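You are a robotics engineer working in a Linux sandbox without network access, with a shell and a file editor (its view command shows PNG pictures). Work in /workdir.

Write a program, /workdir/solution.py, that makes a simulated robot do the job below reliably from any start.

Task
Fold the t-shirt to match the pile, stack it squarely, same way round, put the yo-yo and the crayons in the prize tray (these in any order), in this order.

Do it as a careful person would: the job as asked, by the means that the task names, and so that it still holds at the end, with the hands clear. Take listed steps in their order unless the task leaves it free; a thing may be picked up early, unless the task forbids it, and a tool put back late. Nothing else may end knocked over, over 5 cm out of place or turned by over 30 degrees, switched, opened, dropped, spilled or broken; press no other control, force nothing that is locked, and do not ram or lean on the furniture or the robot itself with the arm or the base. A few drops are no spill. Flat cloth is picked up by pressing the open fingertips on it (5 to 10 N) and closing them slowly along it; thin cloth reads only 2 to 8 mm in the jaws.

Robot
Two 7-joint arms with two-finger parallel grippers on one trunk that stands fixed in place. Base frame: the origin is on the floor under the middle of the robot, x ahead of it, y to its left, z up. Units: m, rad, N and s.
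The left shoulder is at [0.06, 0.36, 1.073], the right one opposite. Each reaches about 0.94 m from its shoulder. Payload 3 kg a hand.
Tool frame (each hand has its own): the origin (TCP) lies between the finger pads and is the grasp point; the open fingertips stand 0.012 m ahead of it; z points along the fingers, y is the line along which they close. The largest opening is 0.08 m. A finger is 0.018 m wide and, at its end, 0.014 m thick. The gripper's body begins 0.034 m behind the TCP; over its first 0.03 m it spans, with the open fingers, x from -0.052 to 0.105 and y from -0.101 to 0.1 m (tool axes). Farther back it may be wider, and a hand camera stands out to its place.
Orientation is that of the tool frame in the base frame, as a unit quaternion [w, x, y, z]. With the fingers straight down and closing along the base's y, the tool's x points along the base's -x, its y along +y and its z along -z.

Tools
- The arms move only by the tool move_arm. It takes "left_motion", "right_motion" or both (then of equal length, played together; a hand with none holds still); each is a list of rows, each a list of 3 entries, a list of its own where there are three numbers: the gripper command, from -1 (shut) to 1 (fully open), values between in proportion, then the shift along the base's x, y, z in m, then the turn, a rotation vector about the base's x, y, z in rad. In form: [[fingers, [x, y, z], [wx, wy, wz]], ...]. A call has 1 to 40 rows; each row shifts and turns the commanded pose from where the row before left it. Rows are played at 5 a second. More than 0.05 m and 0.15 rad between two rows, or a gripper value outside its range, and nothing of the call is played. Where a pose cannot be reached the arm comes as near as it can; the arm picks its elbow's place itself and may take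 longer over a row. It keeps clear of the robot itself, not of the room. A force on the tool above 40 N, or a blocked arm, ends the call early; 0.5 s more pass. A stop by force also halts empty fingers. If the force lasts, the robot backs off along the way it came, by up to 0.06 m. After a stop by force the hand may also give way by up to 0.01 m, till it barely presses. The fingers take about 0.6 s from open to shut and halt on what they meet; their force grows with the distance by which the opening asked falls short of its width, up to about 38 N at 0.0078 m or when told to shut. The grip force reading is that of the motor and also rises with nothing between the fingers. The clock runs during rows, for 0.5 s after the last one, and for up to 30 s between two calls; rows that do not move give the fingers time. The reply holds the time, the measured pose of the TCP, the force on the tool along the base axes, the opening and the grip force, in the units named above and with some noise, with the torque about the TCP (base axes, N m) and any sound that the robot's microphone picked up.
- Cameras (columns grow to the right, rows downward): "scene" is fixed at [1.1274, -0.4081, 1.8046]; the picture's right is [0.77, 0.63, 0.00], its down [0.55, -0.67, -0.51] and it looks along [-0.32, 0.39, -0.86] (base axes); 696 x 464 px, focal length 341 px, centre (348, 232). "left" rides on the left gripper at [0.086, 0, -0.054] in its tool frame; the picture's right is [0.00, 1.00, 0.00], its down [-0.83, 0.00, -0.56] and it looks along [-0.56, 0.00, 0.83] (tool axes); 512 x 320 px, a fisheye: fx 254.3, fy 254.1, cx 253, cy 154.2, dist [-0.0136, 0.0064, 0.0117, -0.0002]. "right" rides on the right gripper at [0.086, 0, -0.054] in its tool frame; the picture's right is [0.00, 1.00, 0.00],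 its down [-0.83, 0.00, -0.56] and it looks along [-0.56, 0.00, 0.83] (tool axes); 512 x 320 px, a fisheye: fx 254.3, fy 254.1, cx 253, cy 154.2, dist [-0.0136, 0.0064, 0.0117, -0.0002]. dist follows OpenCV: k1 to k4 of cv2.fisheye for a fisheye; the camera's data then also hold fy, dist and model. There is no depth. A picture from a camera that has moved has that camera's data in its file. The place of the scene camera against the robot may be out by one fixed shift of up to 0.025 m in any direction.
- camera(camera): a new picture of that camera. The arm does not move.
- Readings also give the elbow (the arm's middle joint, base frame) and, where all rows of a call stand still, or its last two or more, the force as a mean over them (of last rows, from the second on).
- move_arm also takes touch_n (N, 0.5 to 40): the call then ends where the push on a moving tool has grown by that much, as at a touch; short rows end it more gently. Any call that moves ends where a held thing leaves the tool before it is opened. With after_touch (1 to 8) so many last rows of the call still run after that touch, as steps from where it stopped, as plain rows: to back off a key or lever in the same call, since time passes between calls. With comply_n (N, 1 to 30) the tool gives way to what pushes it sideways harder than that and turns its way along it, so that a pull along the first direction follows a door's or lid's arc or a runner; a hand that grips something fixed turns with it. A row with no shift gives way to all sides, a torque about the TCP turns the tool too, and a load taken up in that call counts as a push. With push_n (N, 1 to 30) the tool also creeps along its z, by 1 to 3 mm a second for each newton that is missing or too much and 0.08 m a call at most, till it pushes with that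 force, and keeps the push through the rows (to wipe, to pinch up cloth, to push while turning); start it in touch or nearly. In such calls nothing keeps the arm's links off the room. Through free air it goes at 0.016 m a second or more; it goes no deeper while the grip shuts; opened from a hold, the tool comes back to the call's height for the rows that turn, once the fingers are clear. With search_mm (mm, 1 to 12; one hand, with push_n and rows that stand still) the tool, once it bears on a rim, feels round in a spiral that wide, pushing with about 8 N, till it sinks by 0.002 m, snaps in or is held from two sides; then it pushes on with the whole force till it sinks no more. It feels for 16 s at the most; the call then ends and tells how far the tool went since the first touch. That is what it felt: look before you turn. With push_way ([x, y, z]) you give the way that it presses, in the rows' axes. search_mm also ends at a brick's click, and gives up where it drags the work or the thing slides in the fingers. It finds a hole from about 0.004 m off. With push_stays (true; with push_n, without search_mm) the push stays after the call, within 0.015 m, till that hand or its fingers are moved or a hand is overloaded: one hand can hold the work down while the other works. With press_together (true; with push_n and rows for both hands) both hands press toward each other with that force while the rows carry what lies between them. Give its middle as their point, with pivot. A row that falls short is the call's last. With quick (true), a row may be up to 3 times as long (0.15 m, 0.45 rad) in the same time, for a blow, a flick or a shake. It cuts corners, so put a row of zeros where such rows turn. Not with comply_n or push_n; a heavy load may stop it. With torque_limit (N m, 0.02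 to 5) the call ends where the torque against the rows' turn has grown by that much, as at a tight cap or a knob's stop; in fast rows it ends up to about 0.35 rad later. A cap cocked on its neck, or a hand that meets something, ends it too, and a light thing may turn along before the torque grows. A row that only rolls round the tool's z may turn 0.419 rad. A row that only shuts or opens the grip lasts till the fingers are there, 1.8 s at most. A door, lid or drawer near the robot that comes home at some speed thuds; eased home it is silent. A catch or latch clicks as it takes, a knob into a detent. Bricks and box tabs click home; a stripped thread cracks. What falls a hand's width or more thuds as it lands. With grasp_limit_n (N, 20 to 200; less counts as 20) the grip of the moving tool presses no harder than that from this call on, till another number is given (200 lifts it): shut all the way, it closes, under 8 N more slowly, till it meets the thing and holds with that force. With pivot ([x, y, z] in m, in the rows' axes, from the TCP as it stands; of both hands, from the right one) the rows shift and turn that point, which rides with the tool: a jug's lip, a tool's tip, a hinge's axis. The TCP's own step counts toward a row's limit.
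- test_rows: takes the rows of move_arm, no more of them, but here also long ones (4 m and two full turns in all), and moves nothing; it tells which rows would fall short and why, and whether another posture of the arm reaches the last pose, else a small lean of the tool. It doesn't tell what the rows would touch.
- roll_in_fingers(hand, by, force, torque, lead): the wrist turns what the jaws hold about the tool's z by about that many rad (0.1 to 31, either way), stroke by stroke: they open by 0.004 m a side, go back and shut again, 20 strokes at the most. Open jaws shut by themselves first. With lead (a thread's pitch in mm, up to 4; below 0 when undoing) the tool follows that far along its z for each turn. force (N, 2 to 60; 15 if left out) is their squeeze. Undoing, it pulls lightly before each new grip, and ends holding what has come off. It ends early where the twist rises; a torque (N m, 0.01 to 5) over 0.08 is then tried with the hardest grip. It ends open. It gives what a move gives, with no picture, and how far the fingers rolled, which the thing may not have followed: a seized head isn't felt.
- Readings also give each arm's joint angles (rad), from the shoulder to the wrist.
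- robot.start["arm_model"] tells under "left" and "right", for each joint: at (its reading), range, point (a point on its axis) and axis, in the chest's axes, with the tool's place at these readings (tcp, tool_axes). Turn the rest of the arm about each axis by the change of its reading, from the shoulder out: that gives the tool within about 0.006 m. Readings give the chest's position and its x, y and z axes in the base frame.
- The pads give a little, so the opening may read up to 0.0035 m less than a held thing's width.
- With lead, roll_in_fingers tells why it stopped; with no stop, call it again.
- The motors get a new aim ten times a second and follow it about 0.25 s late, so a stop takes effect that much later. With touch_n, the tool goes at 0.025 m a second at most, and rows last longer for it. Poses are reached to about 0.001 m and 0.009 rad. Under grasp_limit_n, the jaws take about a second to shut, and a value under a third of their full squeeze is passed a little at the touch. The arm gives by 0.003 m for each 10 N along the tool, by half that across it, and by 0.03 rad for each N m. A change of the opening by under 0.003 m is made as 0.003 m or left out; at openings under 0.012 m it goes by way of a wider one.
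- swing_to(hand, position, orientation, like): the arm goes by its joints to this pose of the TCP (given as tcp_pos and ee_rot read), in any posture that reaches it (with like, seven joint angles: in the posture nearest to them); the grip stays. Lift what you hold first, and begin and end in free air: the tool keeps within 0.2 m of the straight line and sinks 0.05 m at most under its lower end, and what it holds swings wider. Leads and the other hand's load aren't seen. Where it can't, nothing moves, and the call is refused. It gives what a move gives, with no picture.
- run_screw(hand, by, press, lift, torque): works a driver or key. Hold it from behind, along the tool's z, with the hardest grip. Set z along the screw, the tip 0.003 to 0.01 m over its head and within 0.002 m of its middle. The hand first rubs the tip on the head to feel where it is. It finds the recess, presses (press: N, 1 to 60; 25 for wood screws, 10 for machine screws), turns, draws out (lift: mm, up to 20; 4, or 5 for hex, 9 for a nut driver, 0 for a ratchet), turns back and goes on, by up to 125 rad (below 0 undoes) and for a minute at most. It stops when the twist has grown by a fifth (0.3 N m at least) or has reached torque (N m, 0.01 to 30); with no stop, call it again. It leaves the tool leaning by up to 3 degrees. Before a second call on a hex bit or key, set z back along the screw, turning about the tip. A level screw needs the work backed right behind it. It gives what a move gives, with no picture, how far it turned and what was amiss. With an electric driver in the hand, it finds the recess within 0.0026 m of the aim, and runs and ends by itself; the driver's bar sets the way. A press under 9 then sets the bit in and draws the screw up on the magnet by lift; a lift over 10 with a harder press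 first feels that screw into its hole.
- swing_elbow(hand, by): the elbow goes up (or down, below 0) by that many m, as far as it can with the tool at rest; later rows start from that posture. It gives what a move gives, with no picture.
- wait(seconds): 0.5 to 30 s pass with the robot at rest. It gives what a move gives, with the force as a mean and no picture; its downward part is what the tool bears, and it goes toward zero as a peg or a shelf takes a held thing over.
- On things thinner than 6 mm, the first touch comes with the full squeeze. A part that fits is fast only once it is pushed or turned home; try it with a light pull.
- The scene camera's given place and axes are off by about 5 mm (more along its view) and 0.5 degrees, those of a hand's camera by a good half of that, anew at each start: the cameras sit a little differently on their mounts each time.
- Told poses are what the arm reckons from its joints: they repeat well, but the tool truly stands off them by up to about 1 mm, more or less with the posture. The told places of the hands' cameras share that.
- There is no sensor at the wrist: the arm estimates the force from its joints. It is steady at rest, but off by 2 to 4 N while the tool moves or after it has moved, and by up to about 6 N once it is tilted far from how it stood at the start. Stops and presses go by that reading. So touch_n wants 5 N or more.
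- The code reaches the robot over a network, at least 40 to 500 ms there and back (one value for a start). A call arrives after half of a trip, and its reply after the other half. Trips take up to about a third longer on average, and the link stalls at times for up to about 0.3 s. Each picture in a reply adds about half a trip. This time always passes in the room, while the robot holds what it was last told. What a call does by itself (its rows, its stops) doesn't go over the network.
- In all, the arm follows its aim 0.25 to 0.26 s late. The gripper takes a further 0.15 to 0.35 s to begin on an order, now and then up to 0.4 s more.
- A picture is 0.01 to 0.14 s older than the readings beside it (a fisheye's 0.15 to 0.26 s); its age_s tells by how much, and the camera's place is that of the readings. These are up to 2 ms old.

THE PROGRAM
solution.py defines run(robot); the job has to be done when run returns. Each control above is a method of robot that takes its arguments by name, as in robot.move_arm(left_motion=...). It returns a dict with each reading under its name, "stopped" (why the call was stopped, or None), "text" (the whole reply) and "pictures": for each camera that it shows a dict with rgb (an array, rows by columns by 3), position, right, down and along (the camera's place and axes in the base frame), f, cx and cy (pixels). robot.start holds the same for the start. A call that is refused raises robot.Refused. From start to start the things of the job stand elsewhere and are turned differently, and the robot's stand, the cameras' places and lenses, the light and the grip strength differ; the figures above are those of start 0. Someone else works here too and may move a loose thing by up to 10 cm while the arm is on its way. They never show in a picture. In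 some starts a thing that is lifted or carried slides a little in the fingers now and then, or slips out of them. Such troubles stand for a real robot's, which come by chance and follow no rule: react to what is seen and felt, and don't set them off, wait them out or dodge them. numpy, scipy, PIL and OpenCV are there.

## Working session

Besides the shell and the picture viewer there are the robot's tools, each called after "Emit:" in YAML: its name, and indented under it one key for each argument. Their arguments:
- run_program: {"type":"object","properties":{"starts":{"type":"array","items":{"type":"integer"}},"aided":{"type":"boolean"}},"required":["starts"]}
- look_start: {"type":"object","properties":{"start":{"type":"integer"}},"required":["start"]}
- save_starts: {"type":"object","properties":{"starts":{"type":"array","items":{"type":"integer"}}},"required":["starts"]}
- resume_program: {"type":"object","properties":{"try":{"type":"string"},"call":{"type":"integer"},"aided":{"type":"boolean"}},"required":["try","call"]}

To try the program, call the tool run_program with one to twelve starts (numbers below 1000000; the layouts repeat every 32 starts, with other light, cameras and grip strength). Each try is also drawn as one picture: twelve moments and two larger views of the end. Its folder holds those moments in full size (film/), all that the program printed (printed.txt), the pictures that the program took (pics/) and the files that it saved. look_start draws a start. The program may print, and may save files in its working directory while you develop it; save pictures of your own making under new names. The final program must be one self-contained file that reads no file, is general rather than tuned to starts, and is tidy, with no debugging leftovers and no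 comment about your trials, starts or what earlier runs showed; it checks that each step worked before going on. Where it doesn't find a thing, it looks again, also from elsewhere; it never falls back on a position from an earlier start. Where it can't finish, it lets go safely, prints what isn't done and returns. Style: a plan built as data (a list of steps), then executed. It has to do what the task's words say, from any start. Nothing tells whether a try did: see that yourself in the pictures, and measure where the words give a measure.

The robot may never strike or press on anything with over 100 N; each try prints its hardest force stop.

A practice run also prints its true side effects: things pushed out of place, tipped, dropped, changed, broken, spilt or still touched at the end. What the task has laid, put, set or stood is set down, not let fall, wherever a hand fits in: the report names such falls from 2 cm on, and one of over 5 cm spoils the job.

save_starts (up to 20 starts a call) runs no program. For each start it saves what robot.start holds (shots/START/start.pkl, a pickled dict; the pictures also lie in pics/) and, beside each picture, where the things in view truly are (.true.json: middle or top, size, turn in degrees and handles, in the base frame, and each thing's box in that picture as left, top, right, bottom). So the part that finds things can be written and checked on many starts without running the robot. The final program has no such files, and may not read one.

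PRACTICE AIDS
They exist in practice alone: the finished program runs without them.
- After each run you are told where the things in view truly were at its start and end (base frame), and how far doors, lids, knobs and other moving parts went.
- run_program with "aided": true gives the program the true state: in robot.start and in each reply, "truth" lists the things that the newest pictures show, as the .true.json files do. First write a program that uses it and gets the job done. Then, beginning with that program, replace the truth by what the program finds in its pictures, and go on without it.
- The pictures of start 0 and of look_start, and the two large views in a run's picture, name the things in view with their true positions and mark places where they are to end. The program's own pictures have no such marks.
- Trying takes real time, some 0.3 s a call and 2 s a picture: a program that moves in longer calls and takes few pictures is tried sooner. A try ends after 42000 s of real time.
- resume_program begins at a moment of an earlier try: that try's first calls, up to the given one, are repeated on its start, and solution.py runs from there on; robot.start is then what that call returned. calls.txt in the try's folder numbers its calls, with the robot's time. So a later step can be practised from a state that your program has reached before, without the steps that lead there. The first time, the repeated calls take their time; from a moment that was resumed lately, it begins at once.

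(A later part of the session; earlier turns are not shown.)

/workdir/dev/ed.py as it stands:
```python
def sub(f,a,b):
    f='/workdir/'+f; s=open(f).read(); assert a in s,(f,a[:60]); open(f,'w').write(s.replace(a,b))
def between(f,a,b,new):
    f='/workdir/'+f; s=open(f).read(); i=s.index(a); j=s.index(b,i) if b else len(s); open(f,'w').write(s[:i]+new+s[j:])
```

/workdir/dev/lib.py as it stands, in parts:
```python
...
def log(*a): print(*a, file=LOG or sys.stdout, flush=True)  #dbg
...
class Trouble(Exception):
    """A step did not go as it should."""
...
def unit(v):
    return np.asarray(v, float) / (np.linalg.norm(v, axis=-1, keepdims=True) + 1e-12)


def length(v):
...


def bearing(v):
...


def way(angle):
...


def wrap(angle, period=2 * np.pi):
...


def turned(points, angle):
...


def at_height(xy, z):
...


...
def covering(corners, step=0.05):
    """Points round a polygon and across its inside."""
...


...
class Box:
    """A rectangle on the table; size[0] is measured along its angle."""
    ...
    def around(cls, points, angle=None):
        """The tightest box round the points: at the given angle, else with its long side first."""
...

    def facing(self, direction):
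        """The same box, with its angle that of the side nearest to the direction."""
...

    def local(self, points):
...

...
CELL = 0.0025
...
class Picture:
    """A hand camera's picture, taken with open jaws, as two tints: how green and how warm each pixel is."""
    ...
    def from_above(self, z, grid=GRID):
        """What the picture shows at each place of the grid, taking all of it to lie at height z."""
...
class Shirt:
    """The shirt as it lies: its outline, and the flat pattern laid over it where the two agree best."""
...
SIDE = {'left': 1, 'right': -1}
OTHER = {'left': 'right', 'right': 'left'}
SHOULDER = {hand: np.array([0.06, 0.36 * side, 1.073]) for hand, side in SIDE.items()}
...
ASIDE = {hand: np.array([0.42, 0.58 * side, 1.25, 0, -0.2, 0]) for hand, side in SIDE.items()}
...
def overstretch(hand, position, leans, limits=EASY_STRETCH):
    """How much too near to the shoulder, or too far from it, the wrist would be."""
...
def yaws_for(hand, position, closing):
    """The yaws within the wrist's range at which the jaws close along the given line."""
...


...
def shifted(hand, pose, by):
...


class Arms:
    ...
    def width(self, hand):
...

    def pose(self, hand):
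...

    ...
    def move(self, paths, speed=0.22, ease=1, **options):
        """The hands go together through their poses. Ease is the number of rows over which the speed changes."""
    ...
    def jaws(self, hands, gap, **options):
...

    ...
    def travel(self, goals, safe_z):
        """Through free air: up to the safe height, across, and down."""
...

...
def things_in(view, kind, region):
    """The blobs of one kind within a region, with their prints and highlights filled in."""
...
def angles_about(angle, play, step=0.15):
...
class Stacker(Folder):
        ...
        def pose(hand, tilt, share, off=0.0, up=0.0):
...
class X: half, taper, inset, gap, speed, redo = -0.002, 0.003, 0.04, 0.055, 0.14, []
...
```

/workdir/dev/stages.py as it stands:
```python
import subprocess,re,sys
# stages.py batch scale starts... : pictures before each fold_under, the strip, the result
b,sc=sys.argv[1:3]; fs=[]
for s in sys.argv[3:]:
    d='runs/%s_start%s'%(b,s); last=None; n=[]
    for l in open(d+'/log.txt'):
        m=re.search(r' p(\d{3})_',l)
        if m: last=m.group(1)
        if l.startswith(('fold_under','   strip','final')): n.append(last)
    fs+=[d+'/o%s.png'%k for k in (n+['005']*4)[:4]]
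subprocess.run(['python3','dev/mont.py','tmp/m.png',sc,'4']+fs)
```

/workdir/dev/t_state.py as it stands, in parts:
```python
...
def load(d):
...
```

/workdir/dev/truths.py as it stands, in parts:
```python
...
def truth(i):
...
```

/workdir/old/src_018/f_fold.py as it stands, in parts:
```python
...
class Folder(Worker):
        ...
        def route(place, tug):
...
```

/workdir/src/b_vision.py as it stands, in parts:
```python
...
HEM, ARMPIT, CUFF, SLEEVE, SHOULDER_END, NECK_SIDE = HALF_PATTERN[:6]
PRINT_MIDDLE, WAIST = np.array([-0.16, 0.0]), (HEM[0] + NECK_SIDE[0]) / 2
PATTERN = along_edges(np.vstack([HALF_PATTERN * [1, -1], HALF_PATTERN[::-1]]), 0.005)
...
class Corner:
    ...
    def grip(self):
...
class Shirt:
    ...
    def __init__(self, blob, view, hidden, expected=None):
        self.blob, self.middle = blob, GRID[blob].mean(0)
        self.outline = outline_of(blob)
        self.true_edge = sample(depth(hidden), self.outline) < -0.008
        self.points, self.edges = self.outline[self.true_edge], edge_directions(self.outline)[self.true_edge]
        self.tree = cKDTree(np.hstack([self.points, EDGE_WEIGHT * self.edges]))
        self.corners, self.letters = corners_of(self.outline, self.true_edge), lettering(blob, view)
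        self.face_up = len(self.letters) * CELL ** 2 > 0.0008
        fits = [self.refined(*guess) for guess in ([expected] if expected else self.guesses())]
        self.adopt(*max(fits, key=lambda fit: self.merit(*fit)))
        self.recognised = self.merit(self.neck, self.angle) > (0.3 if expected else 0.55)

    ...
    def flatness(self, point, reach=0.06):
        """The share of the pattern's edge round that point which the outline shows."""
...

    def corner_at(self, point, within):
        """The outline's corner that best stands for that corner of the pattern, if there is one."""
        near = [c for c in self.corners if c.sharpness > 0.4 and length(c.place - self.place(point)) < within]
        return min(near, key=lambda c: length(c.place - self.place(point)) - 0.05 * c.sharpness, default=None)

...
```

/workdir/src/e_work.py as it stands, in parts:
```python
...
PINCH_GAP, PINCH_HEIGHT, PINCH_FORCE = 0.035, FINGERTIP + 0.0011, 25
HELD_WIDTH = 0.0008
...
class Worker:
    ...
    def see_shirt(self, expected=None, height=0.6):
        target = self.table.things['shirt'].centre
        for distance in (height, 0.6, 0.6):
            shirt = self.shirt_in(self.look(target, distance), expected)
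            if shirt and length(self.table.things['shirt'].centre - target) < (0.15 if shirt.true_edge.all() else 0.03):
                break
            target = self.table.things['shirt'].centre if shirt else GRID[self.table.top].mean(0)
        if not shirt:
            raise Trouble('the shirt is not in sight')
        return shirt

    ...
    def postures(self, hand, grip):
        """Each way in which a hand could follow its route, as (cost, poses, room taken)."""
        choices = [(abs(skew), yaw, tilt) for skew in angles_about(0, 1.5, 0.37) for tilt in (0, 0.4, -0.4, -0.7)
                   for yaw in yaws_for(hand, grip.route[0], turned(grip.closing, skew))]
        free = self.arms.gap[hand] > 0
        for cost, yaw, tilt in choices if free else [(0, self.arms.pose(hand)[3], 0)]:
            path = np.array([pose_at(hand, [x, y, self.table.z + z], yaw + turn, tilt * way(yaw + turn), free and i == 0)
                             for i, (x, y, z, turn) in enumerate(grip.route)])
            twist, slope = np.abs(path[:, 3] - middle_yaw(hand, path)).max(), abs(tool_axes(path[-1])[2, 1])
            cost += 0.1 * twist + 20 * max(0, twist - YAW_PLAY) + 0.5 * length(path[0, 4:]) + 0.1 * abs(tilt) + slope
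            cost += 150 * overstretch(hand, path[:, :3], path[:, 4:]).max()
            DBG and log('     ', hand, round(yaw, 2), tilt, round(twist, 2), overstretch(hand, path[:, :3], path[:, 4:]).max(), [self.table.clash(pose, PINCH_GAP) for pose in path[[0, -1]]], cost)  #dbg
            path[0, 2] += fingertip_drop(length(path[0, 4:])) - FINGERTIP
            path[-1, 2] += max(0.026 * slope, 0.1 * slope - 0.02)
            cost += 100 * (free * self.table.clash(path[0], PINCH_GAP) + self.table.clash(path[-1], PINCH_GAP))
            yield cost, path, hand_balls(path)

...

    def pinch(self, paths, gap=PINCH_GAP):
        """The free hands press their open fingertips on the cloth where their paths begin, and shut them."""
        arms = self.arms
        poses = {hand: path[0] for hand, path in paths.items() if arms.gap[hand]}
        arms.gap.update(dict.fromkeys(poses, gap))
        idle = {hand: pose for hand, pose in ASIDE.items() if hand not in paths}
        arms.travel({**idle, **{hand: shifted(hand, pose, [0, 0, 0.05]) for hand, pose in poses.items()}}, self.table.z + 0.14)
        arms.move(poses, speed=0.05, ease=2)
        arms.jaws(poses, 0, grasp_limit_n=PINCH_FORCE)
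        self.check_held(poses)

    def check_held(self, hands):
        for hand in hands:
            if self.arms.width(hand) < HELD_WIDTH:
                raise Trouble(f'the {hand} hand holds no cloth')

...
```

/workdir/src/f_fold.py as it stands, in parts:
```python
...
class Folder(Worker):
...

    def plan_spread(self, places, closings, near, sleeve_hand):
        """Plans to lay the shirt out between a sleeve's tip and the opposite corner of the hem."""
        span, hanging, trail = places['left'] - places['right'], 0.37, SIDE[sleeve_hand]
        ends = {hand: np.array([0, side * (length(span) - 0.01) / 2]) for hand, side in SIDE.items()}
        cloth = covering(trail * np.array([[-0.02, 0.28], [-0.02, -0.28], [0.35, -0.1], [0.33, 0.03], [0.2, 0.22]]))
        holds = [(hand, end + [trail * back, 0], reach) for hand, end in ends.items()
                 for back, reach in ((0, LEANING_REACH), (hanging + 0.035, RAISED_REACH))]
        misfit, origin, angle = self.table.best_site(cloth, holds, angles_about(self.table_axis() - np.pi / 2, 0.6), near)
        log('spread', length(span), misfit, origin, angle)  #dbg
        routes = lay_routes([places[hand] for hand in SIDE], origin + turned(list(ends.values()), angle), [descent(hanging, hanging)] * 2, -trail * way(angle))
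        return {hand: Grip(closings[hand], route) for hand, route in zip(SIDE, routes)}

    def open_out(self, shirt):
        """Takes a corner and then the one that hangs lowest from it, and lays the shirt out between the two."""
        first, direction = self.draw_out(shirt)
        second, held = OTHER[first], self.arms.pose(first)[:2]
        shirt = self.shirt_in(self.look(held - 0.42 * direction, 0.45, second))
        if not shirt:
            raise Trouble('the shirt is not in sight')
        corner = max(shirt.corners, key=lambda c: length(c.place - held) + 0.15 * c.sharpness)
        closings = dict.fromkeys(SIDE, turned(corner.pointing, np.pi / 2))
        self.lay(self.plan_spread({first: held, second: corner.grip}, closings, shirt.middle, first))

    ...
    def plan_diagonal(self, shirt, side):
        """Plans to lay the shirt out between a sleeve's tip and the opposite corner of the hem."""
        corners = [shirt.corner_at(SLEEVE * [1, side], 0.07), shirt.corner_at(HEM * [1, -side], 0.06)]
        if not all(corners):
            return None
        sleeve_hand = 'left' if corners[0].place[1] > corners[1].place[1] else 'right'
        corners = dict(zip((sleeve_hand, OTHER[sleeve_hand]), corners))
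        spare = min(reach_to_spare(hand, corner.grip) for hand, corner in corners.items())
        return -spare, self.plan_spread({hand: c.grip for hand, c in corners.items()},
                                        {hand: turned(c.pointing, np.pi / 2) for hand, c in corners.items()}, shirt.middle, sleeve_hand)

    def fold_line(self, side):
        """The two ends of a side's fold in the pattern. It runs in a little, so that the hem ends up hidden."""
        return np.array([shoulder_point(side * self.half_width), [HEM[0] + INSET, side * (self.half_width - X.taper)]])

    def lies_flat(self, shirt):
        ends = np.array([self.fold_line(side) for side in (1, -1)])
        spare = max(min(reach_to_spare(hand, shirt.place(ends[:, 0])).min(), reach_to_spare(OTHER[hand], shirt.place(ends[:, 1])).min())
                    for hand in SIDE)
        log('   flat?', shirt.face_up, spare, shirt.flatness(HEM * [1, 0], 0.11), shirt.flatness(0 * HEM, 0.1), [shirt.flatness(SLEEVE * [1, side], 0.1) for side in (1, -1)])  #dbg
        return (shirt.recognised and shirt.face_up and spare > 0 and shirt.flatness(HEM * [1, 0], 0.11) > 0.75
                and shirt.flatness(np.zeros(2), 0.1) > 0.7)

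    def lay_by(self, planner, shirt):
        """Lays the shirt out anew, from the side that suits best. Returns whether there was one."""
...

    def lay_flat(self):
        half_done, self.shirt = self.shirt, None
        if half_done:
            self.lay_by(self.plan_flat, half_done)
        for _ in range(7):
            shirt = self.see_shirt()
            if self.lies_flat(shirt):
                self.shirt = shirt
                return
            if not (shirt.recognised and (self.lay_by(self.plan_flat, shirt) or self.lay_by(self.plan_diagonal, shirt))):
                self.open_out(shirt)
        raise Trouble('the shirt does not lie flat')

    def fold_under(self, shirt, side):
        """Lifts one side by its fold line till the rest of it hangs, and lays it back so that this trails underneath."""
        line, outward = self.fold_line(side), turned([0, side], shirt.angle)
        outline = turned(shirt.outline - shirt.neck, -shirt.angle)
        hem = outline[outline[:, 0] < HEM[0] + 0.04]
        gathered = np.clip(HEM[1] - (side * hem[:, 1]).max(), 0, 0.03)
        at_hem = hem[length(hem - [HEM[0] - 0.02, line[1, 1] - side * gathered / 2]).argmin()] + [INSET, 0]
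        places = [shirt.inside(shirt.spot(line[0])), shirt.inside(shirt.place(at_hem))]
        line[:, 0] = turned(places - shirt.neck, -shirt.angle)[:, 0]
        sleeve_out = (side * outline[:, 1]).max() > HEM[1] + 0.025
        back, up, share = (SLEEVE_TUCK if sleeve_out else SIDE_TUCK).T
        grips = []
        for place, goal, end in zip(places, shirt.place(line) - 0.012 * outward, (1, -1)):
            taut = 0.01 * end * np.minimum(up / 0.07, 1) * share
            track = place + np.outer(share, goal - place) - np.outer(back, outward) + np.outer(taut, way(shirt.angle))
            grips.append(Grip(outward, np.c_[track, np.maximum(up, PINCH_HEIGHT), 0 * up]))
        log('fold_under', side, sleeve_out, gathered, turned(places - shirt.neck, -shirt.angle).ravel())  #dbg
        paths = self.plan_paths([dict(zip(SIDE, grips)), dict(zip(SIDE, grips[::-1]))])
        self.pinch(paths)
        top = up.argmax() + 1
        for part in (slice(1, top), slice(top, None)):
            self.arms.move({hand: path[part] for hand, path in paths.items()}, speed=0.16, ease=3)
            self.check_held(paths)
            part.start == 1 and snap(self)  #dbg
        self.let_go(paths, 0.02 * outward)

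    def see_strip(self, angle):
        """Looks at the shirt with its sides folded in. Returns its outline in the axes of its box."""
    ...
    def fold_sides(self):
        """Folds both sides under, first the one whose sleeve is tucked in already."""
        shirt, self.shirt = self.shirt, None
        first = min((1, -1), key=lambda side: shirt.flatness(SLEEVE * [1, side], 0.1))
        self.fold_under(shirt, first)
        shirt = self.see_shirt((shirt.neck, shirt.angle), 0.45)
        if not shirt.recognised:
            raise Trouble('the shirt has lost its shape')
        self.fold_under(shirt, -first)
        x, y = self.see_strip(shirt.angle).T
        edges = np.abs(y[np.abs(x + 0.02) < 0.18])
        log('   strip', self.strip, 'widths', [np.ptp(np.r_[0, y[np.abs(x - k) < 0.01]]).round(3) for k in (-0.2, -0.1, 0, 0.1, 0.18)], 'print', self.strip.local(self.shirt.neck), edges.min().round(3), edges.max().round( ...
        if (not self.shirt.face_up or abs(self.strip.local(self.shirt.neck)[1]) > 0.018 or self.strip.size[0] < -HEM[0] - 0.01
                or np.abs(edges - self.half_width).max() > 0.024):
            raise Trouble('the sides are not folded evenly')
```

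```bash
cd /workdir; for d in $(ls -d tmp/f_start* | sort -t t -k4 -n); do echo -n "${d#tmp/f_start}:$(grep -m1 '^plan_lay' $d/log.txt | awk '{printf "%.2f", $4}') "; done; echo; python3 - <<'E'
import sys; sys.path.insert(0,'dev')
from lib import *
for z in (.755,.775):
  for lim in (.695,.705,.715):
    print(z,lim,[round(max(r for r in np.arange(.7,1,.001) if not overstretch('left',np.array([.06+r,.36,z]),np.array([t,0]),(0,lim))),3).item() for t in (0,.3,.43,.6,.7,.8,1.0)])
E
grep -h "test\|reach" runs/02[234]_start*/log.txt | grep -v "every row\|STEP\|trouble" | sed 's/ q\[[^]]*\]//g; s/  */ /g' | cut -c1-330 | head -12
```

```text
0:0.15 1:0.04 2:0.11 3:0.02 4:0.01 5: 6:0.12 7:0.35 8:0.01 9:0.01 10:0.01 11:0.01 12:0.02 13:0.01 14:0.01 15:0.01 16:0.14 17:0.00 18:0.01 19:0.01 20:0.02 21:0.01 22:0.00 23:0.05 24:0.01 25:0.01 26:0.01 27:0.02 28:0.00 29:0.00 30:0.01 31:0.09 32:0.01 33:0.33 34: 35:0.01 36:0.01 37:0.07 38:0.00 39:0.01 40:0.24 41:0.04 42:0.36 43:0.01 44:0.01 45: 46:0.60 47:0.01 48:0.19 49:0.03 50:0.02 51:0.01 52:0.01 53:0.01 54:0.00 55:0.97 56:0.01 57:0.01 58:0.03 59: 60:0.00 61:0.01 62:0.00 63:0.03 64:0.02 65:0.04 66:0.26 67:0.02 68:0.01 69:1.90 70:0.00 71:0.35 72:0.33 73:0.04 74:0.00 75:0.08 76:0.00 77:0.01 78:0.01 79:0.02 80:0.01 81:0.00 82:0.01 83:0.01 84:0.01 85:0.01 86:0.02 87:0.01 88:0.03 89:0.01 90:0.01 91:0.13 92:0.00 93:0.00 94:0.00 95:0.04 96:0.19 97: 98:0.22 99:0.03 100:0.01 101: 102:0.00 103:0.35 104:0.05 105:0.01 106:0.01 107:0.12 108:0.03 109:0.02 133:0.07 165: 
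0.755 0.695 [0.774, 0.824, 0.841, 0.856, 0.861, 0.863, 0.857]
0.755 0.705 [0.784, 0.834, 0.851, 0.866, 0.871, 0.873, 0.868]
0.755 0.715 [0.794, 0.845, 0.861, 0.876, 0.882, 0.884, 0.879]
0.775 0.695 [0.777, 0.828, 0.845, 0.861, 0.867, 0.87, 0.866]
0.775 0.705 [0.787, 0.838, 0.855, 0.871, 0.877, 0.88, 0.876]
0.775 0.715 [0.797, 0.849, 0.866, 0.882, 0.888, 0.891, 0.887]
 82 travel t=227.6 r=1985 l [ 0.518 -0.059 1.054 -0.864 -0.115 -0.02 ] F[-0.1, -0.4, 1.3] w35.3 r [ 0.446 -0.169 1.048 0.798 -0.094 0.028] F[-0.3, -0.2, 0.3] w35.0 stopped in row 14 (right hand): the force on the tool passed its limit ['left hand out of reach, approached as far as the arm can: row 14 (row 14: the arm would meet 
 82 test [array([-1.652, -0. , -0. ]), array([1.49, 0. , 0. ])] left hand would fall short: row 3, 4 (row 3: the arm would meet the other arm; short by 0.024 m and 0.052 rad; another posture of the arm reaches the last pose)
 71 test [array([-1.695, -0. , -0. ]), array([1.446, 0. , 0. ])] left hand would fall short: row 4 (row 4: the arm would meet the other arm; short by 0.119 m and 0.244 rad; another posture of the arm reaches the last pose)|right hand w
 83 test [array([-1.673, -0.003, -0.03 ]), array([1.468, 0. , 0. ])] left hand would fall short: row 3, 4 (row 3: the arm would meet the other arm; short by 0.018 m and 0.035 rad; another posture of the arm reaches the last pose)
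 82 test [array([-1.571, -0. , -0. ]), array([1.57, 0. , 0. ])] left hand would fall short: row 4 (row 4: the arm would meet the other arm; short by 0.03 m and 0.14 rad; another posture of the arm reaches the last pose)|right hand wou
 71 test [array([-1.674, -0. , -0. ]), array([1.467, 0. , 0. ])] left hand would fall short: row 4 (row 4: the arm would meet the other arm; short by 0.06 m and 0.209 rad; another posture of the arm reaches the last pose)|right hand wo
 71 test [array([-1.684, -0. , -0. ]), array([1.458, 0. , 0. ])] left hand would fall short: row 4 (row 4: the arm would meet the other arm; short by 0.051 m and 0.175 rad; another posture of the arm reaches the last pose)|right hand w
 61 test [array([-1.602, -0. , -0. ]), array([1.539, 0. , 0. ])] left hand would fall short: row 4 (row 4: the arm would meet the other arm; short by 0.119 m and 0.209 rad; another posture of the arm reaches the last pose)|right hand w
 61 test [array([-1.583, -0. , -0. ]), array([1.559, 0. , 0. ])] left hand would fall short: row 4 (row 4: the arm would meet the other arm; short by 0.045 m and 0.157 rad; another posture of the arm reaches the last pose)|right hand w
 82 test [array([-1.763, -0. , -0. ]), array([1.379, 0. , 0. ])] left hand would fall short: row 4 (row 4: the arm would meet the other arm; short by 0.108 m and 0.227 rad; another posture of the arm reaches the last pose)|right hand w
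 61 test [array([-1.566, 0. , -0. ]), array([ 1.576, -0. , 0. ])] left hand would fall short: row 4, 6 (row 4: the arm would meet the other arm; short by 0.036 m and 0.122 rad; another posture of the arm reaches the last pose)|right han
 61 test [array([-1.655, -0. , -0. ]), array([1.486, 0. , 0. ])] right hand would fall short: row 4 (row 4: the arm would meet the other arm; short by 0.124 m and 0.209 rad; another posture of the arm reaches the last pose)
```

```bash
cd /workdir; cat > tmp/q.py <<'E'
import sys,re,glob,pickle; sys.path.insert(0,'/workdir/dev')
from lib import *
for d in sorted(glob.glob('runs/024_start*')):
    n=[]
    for l in open(d+'/log.txt'):
        if l.startswith('table z'): z=float(l.split()[-1])
        m=re.search(r' (p\d{3}_\w+)',l)
        if m: last=m.group(1)
        if l.startswith(('fold_under','   strip')): n.append(last)
    out=[]
    for k,name in enumerate(n[-3:]):
        v=Picture(pickle.load(open(d+'/'+name+'.pkl','rb'))).from_above(z+.004)
        sh=Shirt(things_in(v,'cloth',v['seen'])[0],v,~v['seen'])
        L=turned(sh.letters-sh.neck,-sh.angle)
        out.append('%.4f'%(len(L)*CELL**2))
        if k==0: out.append('%.2f %s'%((L[:,1]>0).mean(),L.mean(0)))
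        if k==2:
            b=Box.around(sh.outline); b=b.facing(bearing(sh.letters.mean(0)-b.centre)); x,y=b.local(sh.outline).T; out.append('len %.3f %.3f'%(x.max()-np.median(x[(x<0)&(np.abs(y)<.07)]),b.size[0]))
    print(d[9:],*out, re.findall(r' w([\d.]+)',''.join([l for l in open(d+'/log.txt').read().split('STEP fold the shirt in half')[1].split('\n') if ' pinch ' in l])))
E
python3 tmp/q.py; python3 - <<'E'
import sys,os; sys.path.insert(0,'dev')
from lib import *
from truths import truth
for s in sorted(map(int,os.listdir('shots'))):
    T=truth(s); c=np.array(T['crayons']['centre'][:2]); y=np.array(T['yo-yo']['centre'][:2]); t=np.array(T['tray']['top'][:2])
    rc=min(length(c-SHOULDER[h][:2]) for h in SIDE); ry=min(length(y-SHOULDER[h][:2]) for h in SIDE); rt=min(length(t-SHOULDER[h][:2]) for h in SIDE)
    if rc>.77 or ry>.84 or rt>.84: print(s,'c%.2f a%.1f y%.2f t%.3f'%(rc,wrap(np.radians(T['crayons']['yaw'])-bearing(c-SHOULDER['left'][:2]),np.pi),ry,rt),end=' | ')
E
```

```text
start17 0.0085 0.46 [-0.157 -0.003] 0.0083 0.0085 len 0.488 0.490 ['55.3', '54.9', '7.0', '5.9']
start19 0.0082 0.56 [-0.145  0.005] 0.0081 0.0083 len 0.476 0.479 ['65.5', '64.7', '5.8', '5.8']
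start20 0.0078 0.50 [-0.162  0.   ] 0.0071 0.0081 len 0.475 0.480 ['59.8', '60.2', '7.0', '6.0']
start22 0.0078 0.54 [-0.159  0.004] 0.0082 0.0083 len 0.477 0.481 ['64.7', '65.0', '5.9', '6.4']
start24 0.0080 0.51 [-0.156  0.001] 0.0081 0.0083 len 0.474 0.479 ['55.0', '55.0', '4.0', '8.0', '54.8', '4.0', '54.8', '4.0']
start25 0.0080 0.50 [-0.151 -0.   ] 0.0084 0.0086 len 0.479 0.484 ['54.7', '54.7', '5.8', '4.3', '55.4', '6.8']
start30 0.0082 0.52 [-0.155  0.002] 0.0085 0.0084 len 0.480 0.482 ['55.0', '55.0', '6.1', '6.1']
start32 0.0080 0.52 [-0.149  0.002] 0.0083 0.0081 len 0.481 0.484 ['55.1', '54.8', '5.0', '5.0', '55.1', '55.1', '5.9', '5.6']
start49 0.0085 0.48 [-0.154 -0.001] 0.0000 0.0081 len 0.476 0.482 ['60.5', '60.3', '6.0', '5.9']
start50 0.0085 0.45 [-0.151 -0.004] 0.0084 0.0081 len 0.478 0.484 ['55.0', '55.5', '5.7', '5.7']
start56 0.0086 0.51 [-0.155  0.001] 0.0086 0.0087 len 0.490 0.493 ['54.7', '55.1', '6.1', '4.6', '55.1', '6.1']
start9 0.0041 0.98 [-0.165  0.041] 0.0040 0.0080 len 0.472 0.484 ['64.9', '64.5', '7.3', '5.2']
0 c0.89 a-1.4 y0.90 t0.905 | 5 c0.63 a1.4 y0.75 t0.894 | 6 c0.82 a-1.0 y0.83 t0.872 | 11 c0.65 a-1.3 y0.70 t0.868 | 21 c0.80 a-1.4 y0.77 t0.842 | 27 c0.70 a-1.1 y0.74 t0.855 | 31 c0.71 a-0.9 y0.73 t0.869 | 34 c0.82 a1.3 y0.82 t0.841 | 37 c0.70 a-1.2 y0.69 t0.876 | 41 c0.78 a0.8 y0.67 t0.808 | 43 c0.65 a-1.3 y0.70 t0.868 | 52 c0.74 a-1.0 y0.70 t0.860 | 55 c0.86 a-0.7 y0.83 t0.858 | 66 c0.82 a1.3 y0.82 t0.841 | 73 c0.78 a0.8 y0.67 t0.808 | 75 c0.63 a-1.0 y0.71 t0.860 | 84 c0.74 a-1.0 y0.70 t0.860 | 88 c0.67 a-0.8 y0.79 t0.875 | 95 c0.71 a-0.9 y0.73 t0.869 | 96 c0.89 a-1.4 y0.90 t0.905 | 98 c0.82 a1.3 y0.82 t0.841 | 101 c0.63 a1.4 y0.75 t0.894 | 107 c0.63 a-1.0 y0.71 t0.860 | 133 c0.70 a-1.2 y0.69 t0.876 | 165 c0.63 a1.4 y0.75 t0.894 |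 
```

```bash
cd /workdir; python3 dev/stages.py 024 1.0 49 25 32; grep -B3 "^fold_under 1" runs/024_start49/log.txt | cut -c1-200
```

```text
 80 let_go     t=251.1 r=2762 l [ 0.514  0.226  0.81  -1.939 -0.005  0.004] F[0.7, 3.7, -1.5] w23.6 q[ 0.1  0.3  0.2  2.5 -0.2  0.4 -1.5] r [ 0.357 -0.158  0.809  1.205 -0.001 -0.003] F[-1.2, -0.1, 0.
 81 travel     t=256.1 r=2766 l [ 0.42   0.58   1.25   0.    -0.194 -0.002] F[1.3, 2.0, -2.8] w23.6 q[-0.5 -0.3 -0.   1.9 -0.1  1.7 -0.5] r [ 0.645 -0.041  1.109 -0.004 -0.317 -0.001] F[-1.0, -0.3, -0
 82 p018_right {'centre': [0.541, -0.034, 0.743], 'top_z': 0.763, 'own_corners': [[0.751, 0.16, 0.75], [0.594, 0.2, 0.739], [0.475, -0.123, 0.75], [0.729, -0.222, 0.747]], 'lies_open': 0.73, 'neck': [
fold_under 1 True 0.0026467381096074993 [-0.038  0.11  -0.456  0.092]
```

View /workdir/tmp/m.png

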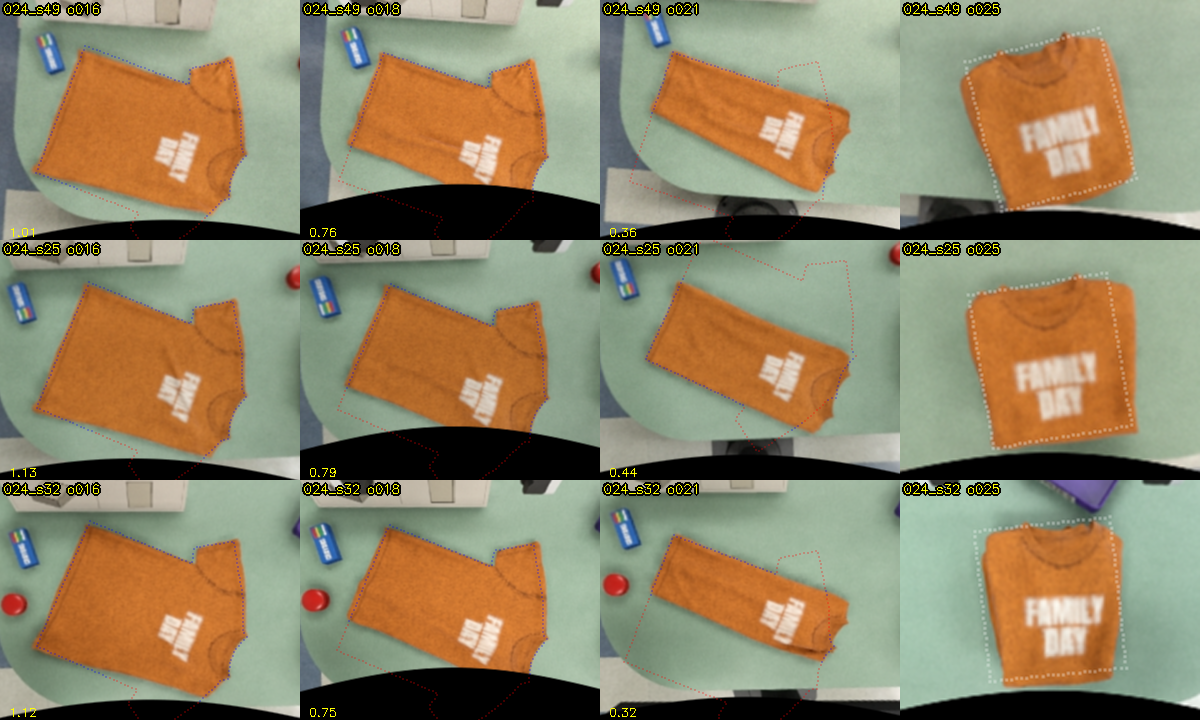

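```bash
cd /workdir; python3 - <<'E'
import sys; sys.path.insert(0,'dev')
from ed import *
# ---- looking
sub('src/e_work.py',"""            if shirt and length(self.table.things['shirt'].centre - target) < (0.15 if shirt.true_edge.all() else 0.03):
                break
""","""            off_centre = length(self.table.things['shirt'].centre - target)
            if shirt and (off_centre < 0.15 if shirt.true_edge.all() else off_centre < 0.03 and distance >= 0.6):
                break
""")
# ---- postures
between('src/e_work.py',"        choices = [(abs(skew)","            path = np.array([pose_at","""        free, closing = self.arms.gap[hand] > 0, grip.closing
        if not free:
            closing = way(self.arms.pose(hand)[3] + np.pi / 2)
        choices = [(abs(skew) * (1 if free else 0.3), yaw, tilt) for skew in angles_about(0, 1.5, 0.37) for tilt in (0, 0.4, -0.4, -0.7)
                   for yaw in yaws_for(hand, grip.route[0], turned(closing, skew)) if free or abs(yaw - self.arms.pose(hand)[3]) < 1.6]
        for cost, yaw, tilt in choices:
""")
# ---- pinch
between('src/e_work.py',"    def pinch(self","    def check_held","""    def pinch(self, paths, gap=PINCH_GAP, thickness=HELD_WIDTH, step=0.009):
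        \"\"\"The free hands press their open fingertips on the cloth where their paths begin, and shut them.

        A hand that catches less than the thickness tries again, with its path moved a step toward the middle.\"\"\"
        arms = self.arms
        hands = [hand for hand in paths if arms.gap[hand]]
        idle = {hand: pose for hand, pose in ASIDE.items() if hand not in paths}
        arms.gap.update(dict.fromkeys(hands, gap))
        for retries in (2, 1, 0):
            arms.travel({**idle, **{hand: shifted(hand, paths[hand][0], [0, 0, 0.05]) for hand in hands}}, self.table.z + 0.14)
            arms.move({hand: paths[hand][0] for hand in hands}, speed=0.05, ease=2)
            arms.jaws(hands, 0, grasp_limit_n=PINCH_FORCE)
            hands = [hand for hand in hands if arms.width(hand) < thickness]
            if not (hands and retries):
                break
            arms.jaws(hands, gap + 0.008)
            for hand in hands:
                middle = self.table.things['shirt'].centre if idle else paths[OTHER[hand]][:, :2]
                paths[hand][:, :3] += at_height(step * unit(middle - paths[hand][:, :2]), -0.0004)
        self.check_held(paths)

""")
# ---- spreading
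sub('src/f_fold.py',"def plan_spread(self, places, closings, near, sleeve_hand):","def plan_spread(self, places, closings, near, sleeve_hand, trail):")
sub('src/f_fold.py','''opposite corner of the hem."""
        span, hanging, trail = places['left'] - places['right'], 0.37, SIDE[sleeve_hand]
''','''opposite corner of the hem.

        It trails away from the robot (1) or toward it (-1)."""
        span, hanging = places['left'] - places['right'], 0.37
''')
sub('src/f_fold.py',"covering(trail * np.array([[-0.02, 0.28], [-0.02, -0.28], [0.35, -0.1], [0.33, 0.03], [0.2, 0.22]]))","covering(np.array([[-0.02, 0.28], [-0.02, -0.28], [0.35, -0.1], [0.33, 0.03], [0.2, 0.22]]) * [trail, SIDE[sleeve_hand]])")
sub('src/f_fold.py',"closings, shirt.middle, first))","closings, shirt.middle, first, SIDE[first]))")
sub('src/f_fold.py','''        """Plans to lay the shirt out between a sleeve's tip and the opposite corner of the hem."""
        corners =''','''        """Plans to take a sleeve's tip and the opposite corner of the hem, and to lay the shirt with its chest up."""
        corners =''')
between('src/f_fold.py',"        return -spare, self.plan_spread","    def fold_line","""        beyond = (shirt.neck - corners['left'].place) @ turned(corners['right'].place - corners['left'].place, np.pi / 2)
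        places = {hand: corner.grip for hand, corner in corners.items()}
        closings = {hand: turned(corner.pointing, np.pi / 2) for hand, corner in corners.items()}
        return -spare, self.plan_spread(places, closings, shirt.middle, sleeve_hand, 1 if (beyond > 0) == shirt.face_up else -1)

""")
sub('src/f_fold.py',"""        return (shirt.recognised and shirt.face_up and spare > 0 and shirt.flatness(HEM * [1, 0], 0.11) > 0.75
""","""        return (shirt.recognised and shirt.print_shows() and spare > 0 and shirt.flatness(HEM * [1, 0], 0.11) > 0.75
""")
sub('src/b_vision.py',"    def corner_at(self","""    def print_shows(self):
        \"\"\"Whether the chest is up, with no sleeve lying on it.\"\"\"
        aside = turned(self.letters - self.neck, -self.angle)[:, 1]
        return min((aside > 0).sum(), (aside < 0).sum()) * CELL ** 2 > 0.3 * PRINT_AREA

    def corner_at(self""")
sub('src/b_vision.py',"PRINT_MIDDLE, WAIST = np.array([-0.16, 0.0]), (HEM[0] + NECK_SIDE[0]) / 2","PRINT_MIDDLE, PRINT_AREA = np.array([-0.16, 0.0]), 0.008\nWAIST = (HEM[0] + NECK_SIDE[0]) / 2")
sub('src/b_vision.py',"len(self.letters) * CELL ** 2 > 0.0008","len(self.letters) * CELL ** 2 > 0.1 * PRINT_AREA")
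between('src/f_fold.py',"    def lay_flat","    def fold_under","""    def lay_flat(self):
        half_done, self.shirt, turn_over = self.shirt, None, False
        if half_done:
            self.lay_by(self.plan_flat, half_done)
        for _ in range(7):
            shirt = self.see_shirt()
            if self.lies_flat(shirt):
                self.shirt = shirt
                return
            turn_over = shirt.recognised and not (shirt.face_up or turn_over)
            planners = (self.plan_diagonal, self.plan_flat) if turn_over else (self.plan_flat, self.plan_diagonal)
            if not (shirt.recognised and any(self.lay_by(planner, shirt) for planner in planners)):
                self.open_out(shirt)
        raise Trouble('the shirt does not lie flat')

""")
# ---- side folds
sub('src/f_fold.py',"def fold_under(self, shirt, side):","def fold_under(self, shirt, side, narrower=0.0):")
sub('src/f_fold.py',"        outline = turned(shirt.outline - shirt.neck, -shirt.angle)\n","        line[:, 1] -= side * narrower\n        outline = turned(shirt.outline - shirt.neck, -shirt.angle)\n")
sub('src/f_fold.py',"        grips = []\n        for place, goal, end","        if sleeve_out: back, up = back * np.where(back > 0.15, X.back, 1), np.minimum(up, X.top)\n        grips = []\n        for place, goal, end")
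between('src/f_fold.py',"        first = min((1, -1)","        x, y = self.see_strip(shirt.angle).T","""        first = X.order * min((1, -1), key=lambda side: shirt.flatness(SLEEVE * [1, side], 0.1))
        self.fold_under(shirt, first)
        shirt = self.see_shirt((shirt.neck, shirt.angle), 0.55)
        if not shirt.recognised:
            raise Trouble('the shirt has lost its shape')
        x, y = turned(shirt.outline - shirt.neck, -shirt.angle).T
        excess = np.max(first * y[np.abs(x - WAIST) < 0.02]) - self.half_width + X.taper / 2
        log('   excess', excess)  #dbg
        self.fold_under(shirt, -first, np.clip(excess / 2, -0.008, 0.008))
""")
sub('src/b_vision.py',"(0.3 if expected else 0.55)","(0.25 if expected else 0.55)")
E
grep -n "def see_strip" -A12 src/f_fold.py | head -3
```

```text
193:    def see_strip(self, angle):
194-        """Looks at the shirt with its sides folded in. Returns its outline in the axes of its box."""
195-        shirt = self.shirt = self.see_shirt(height=0.45)
```

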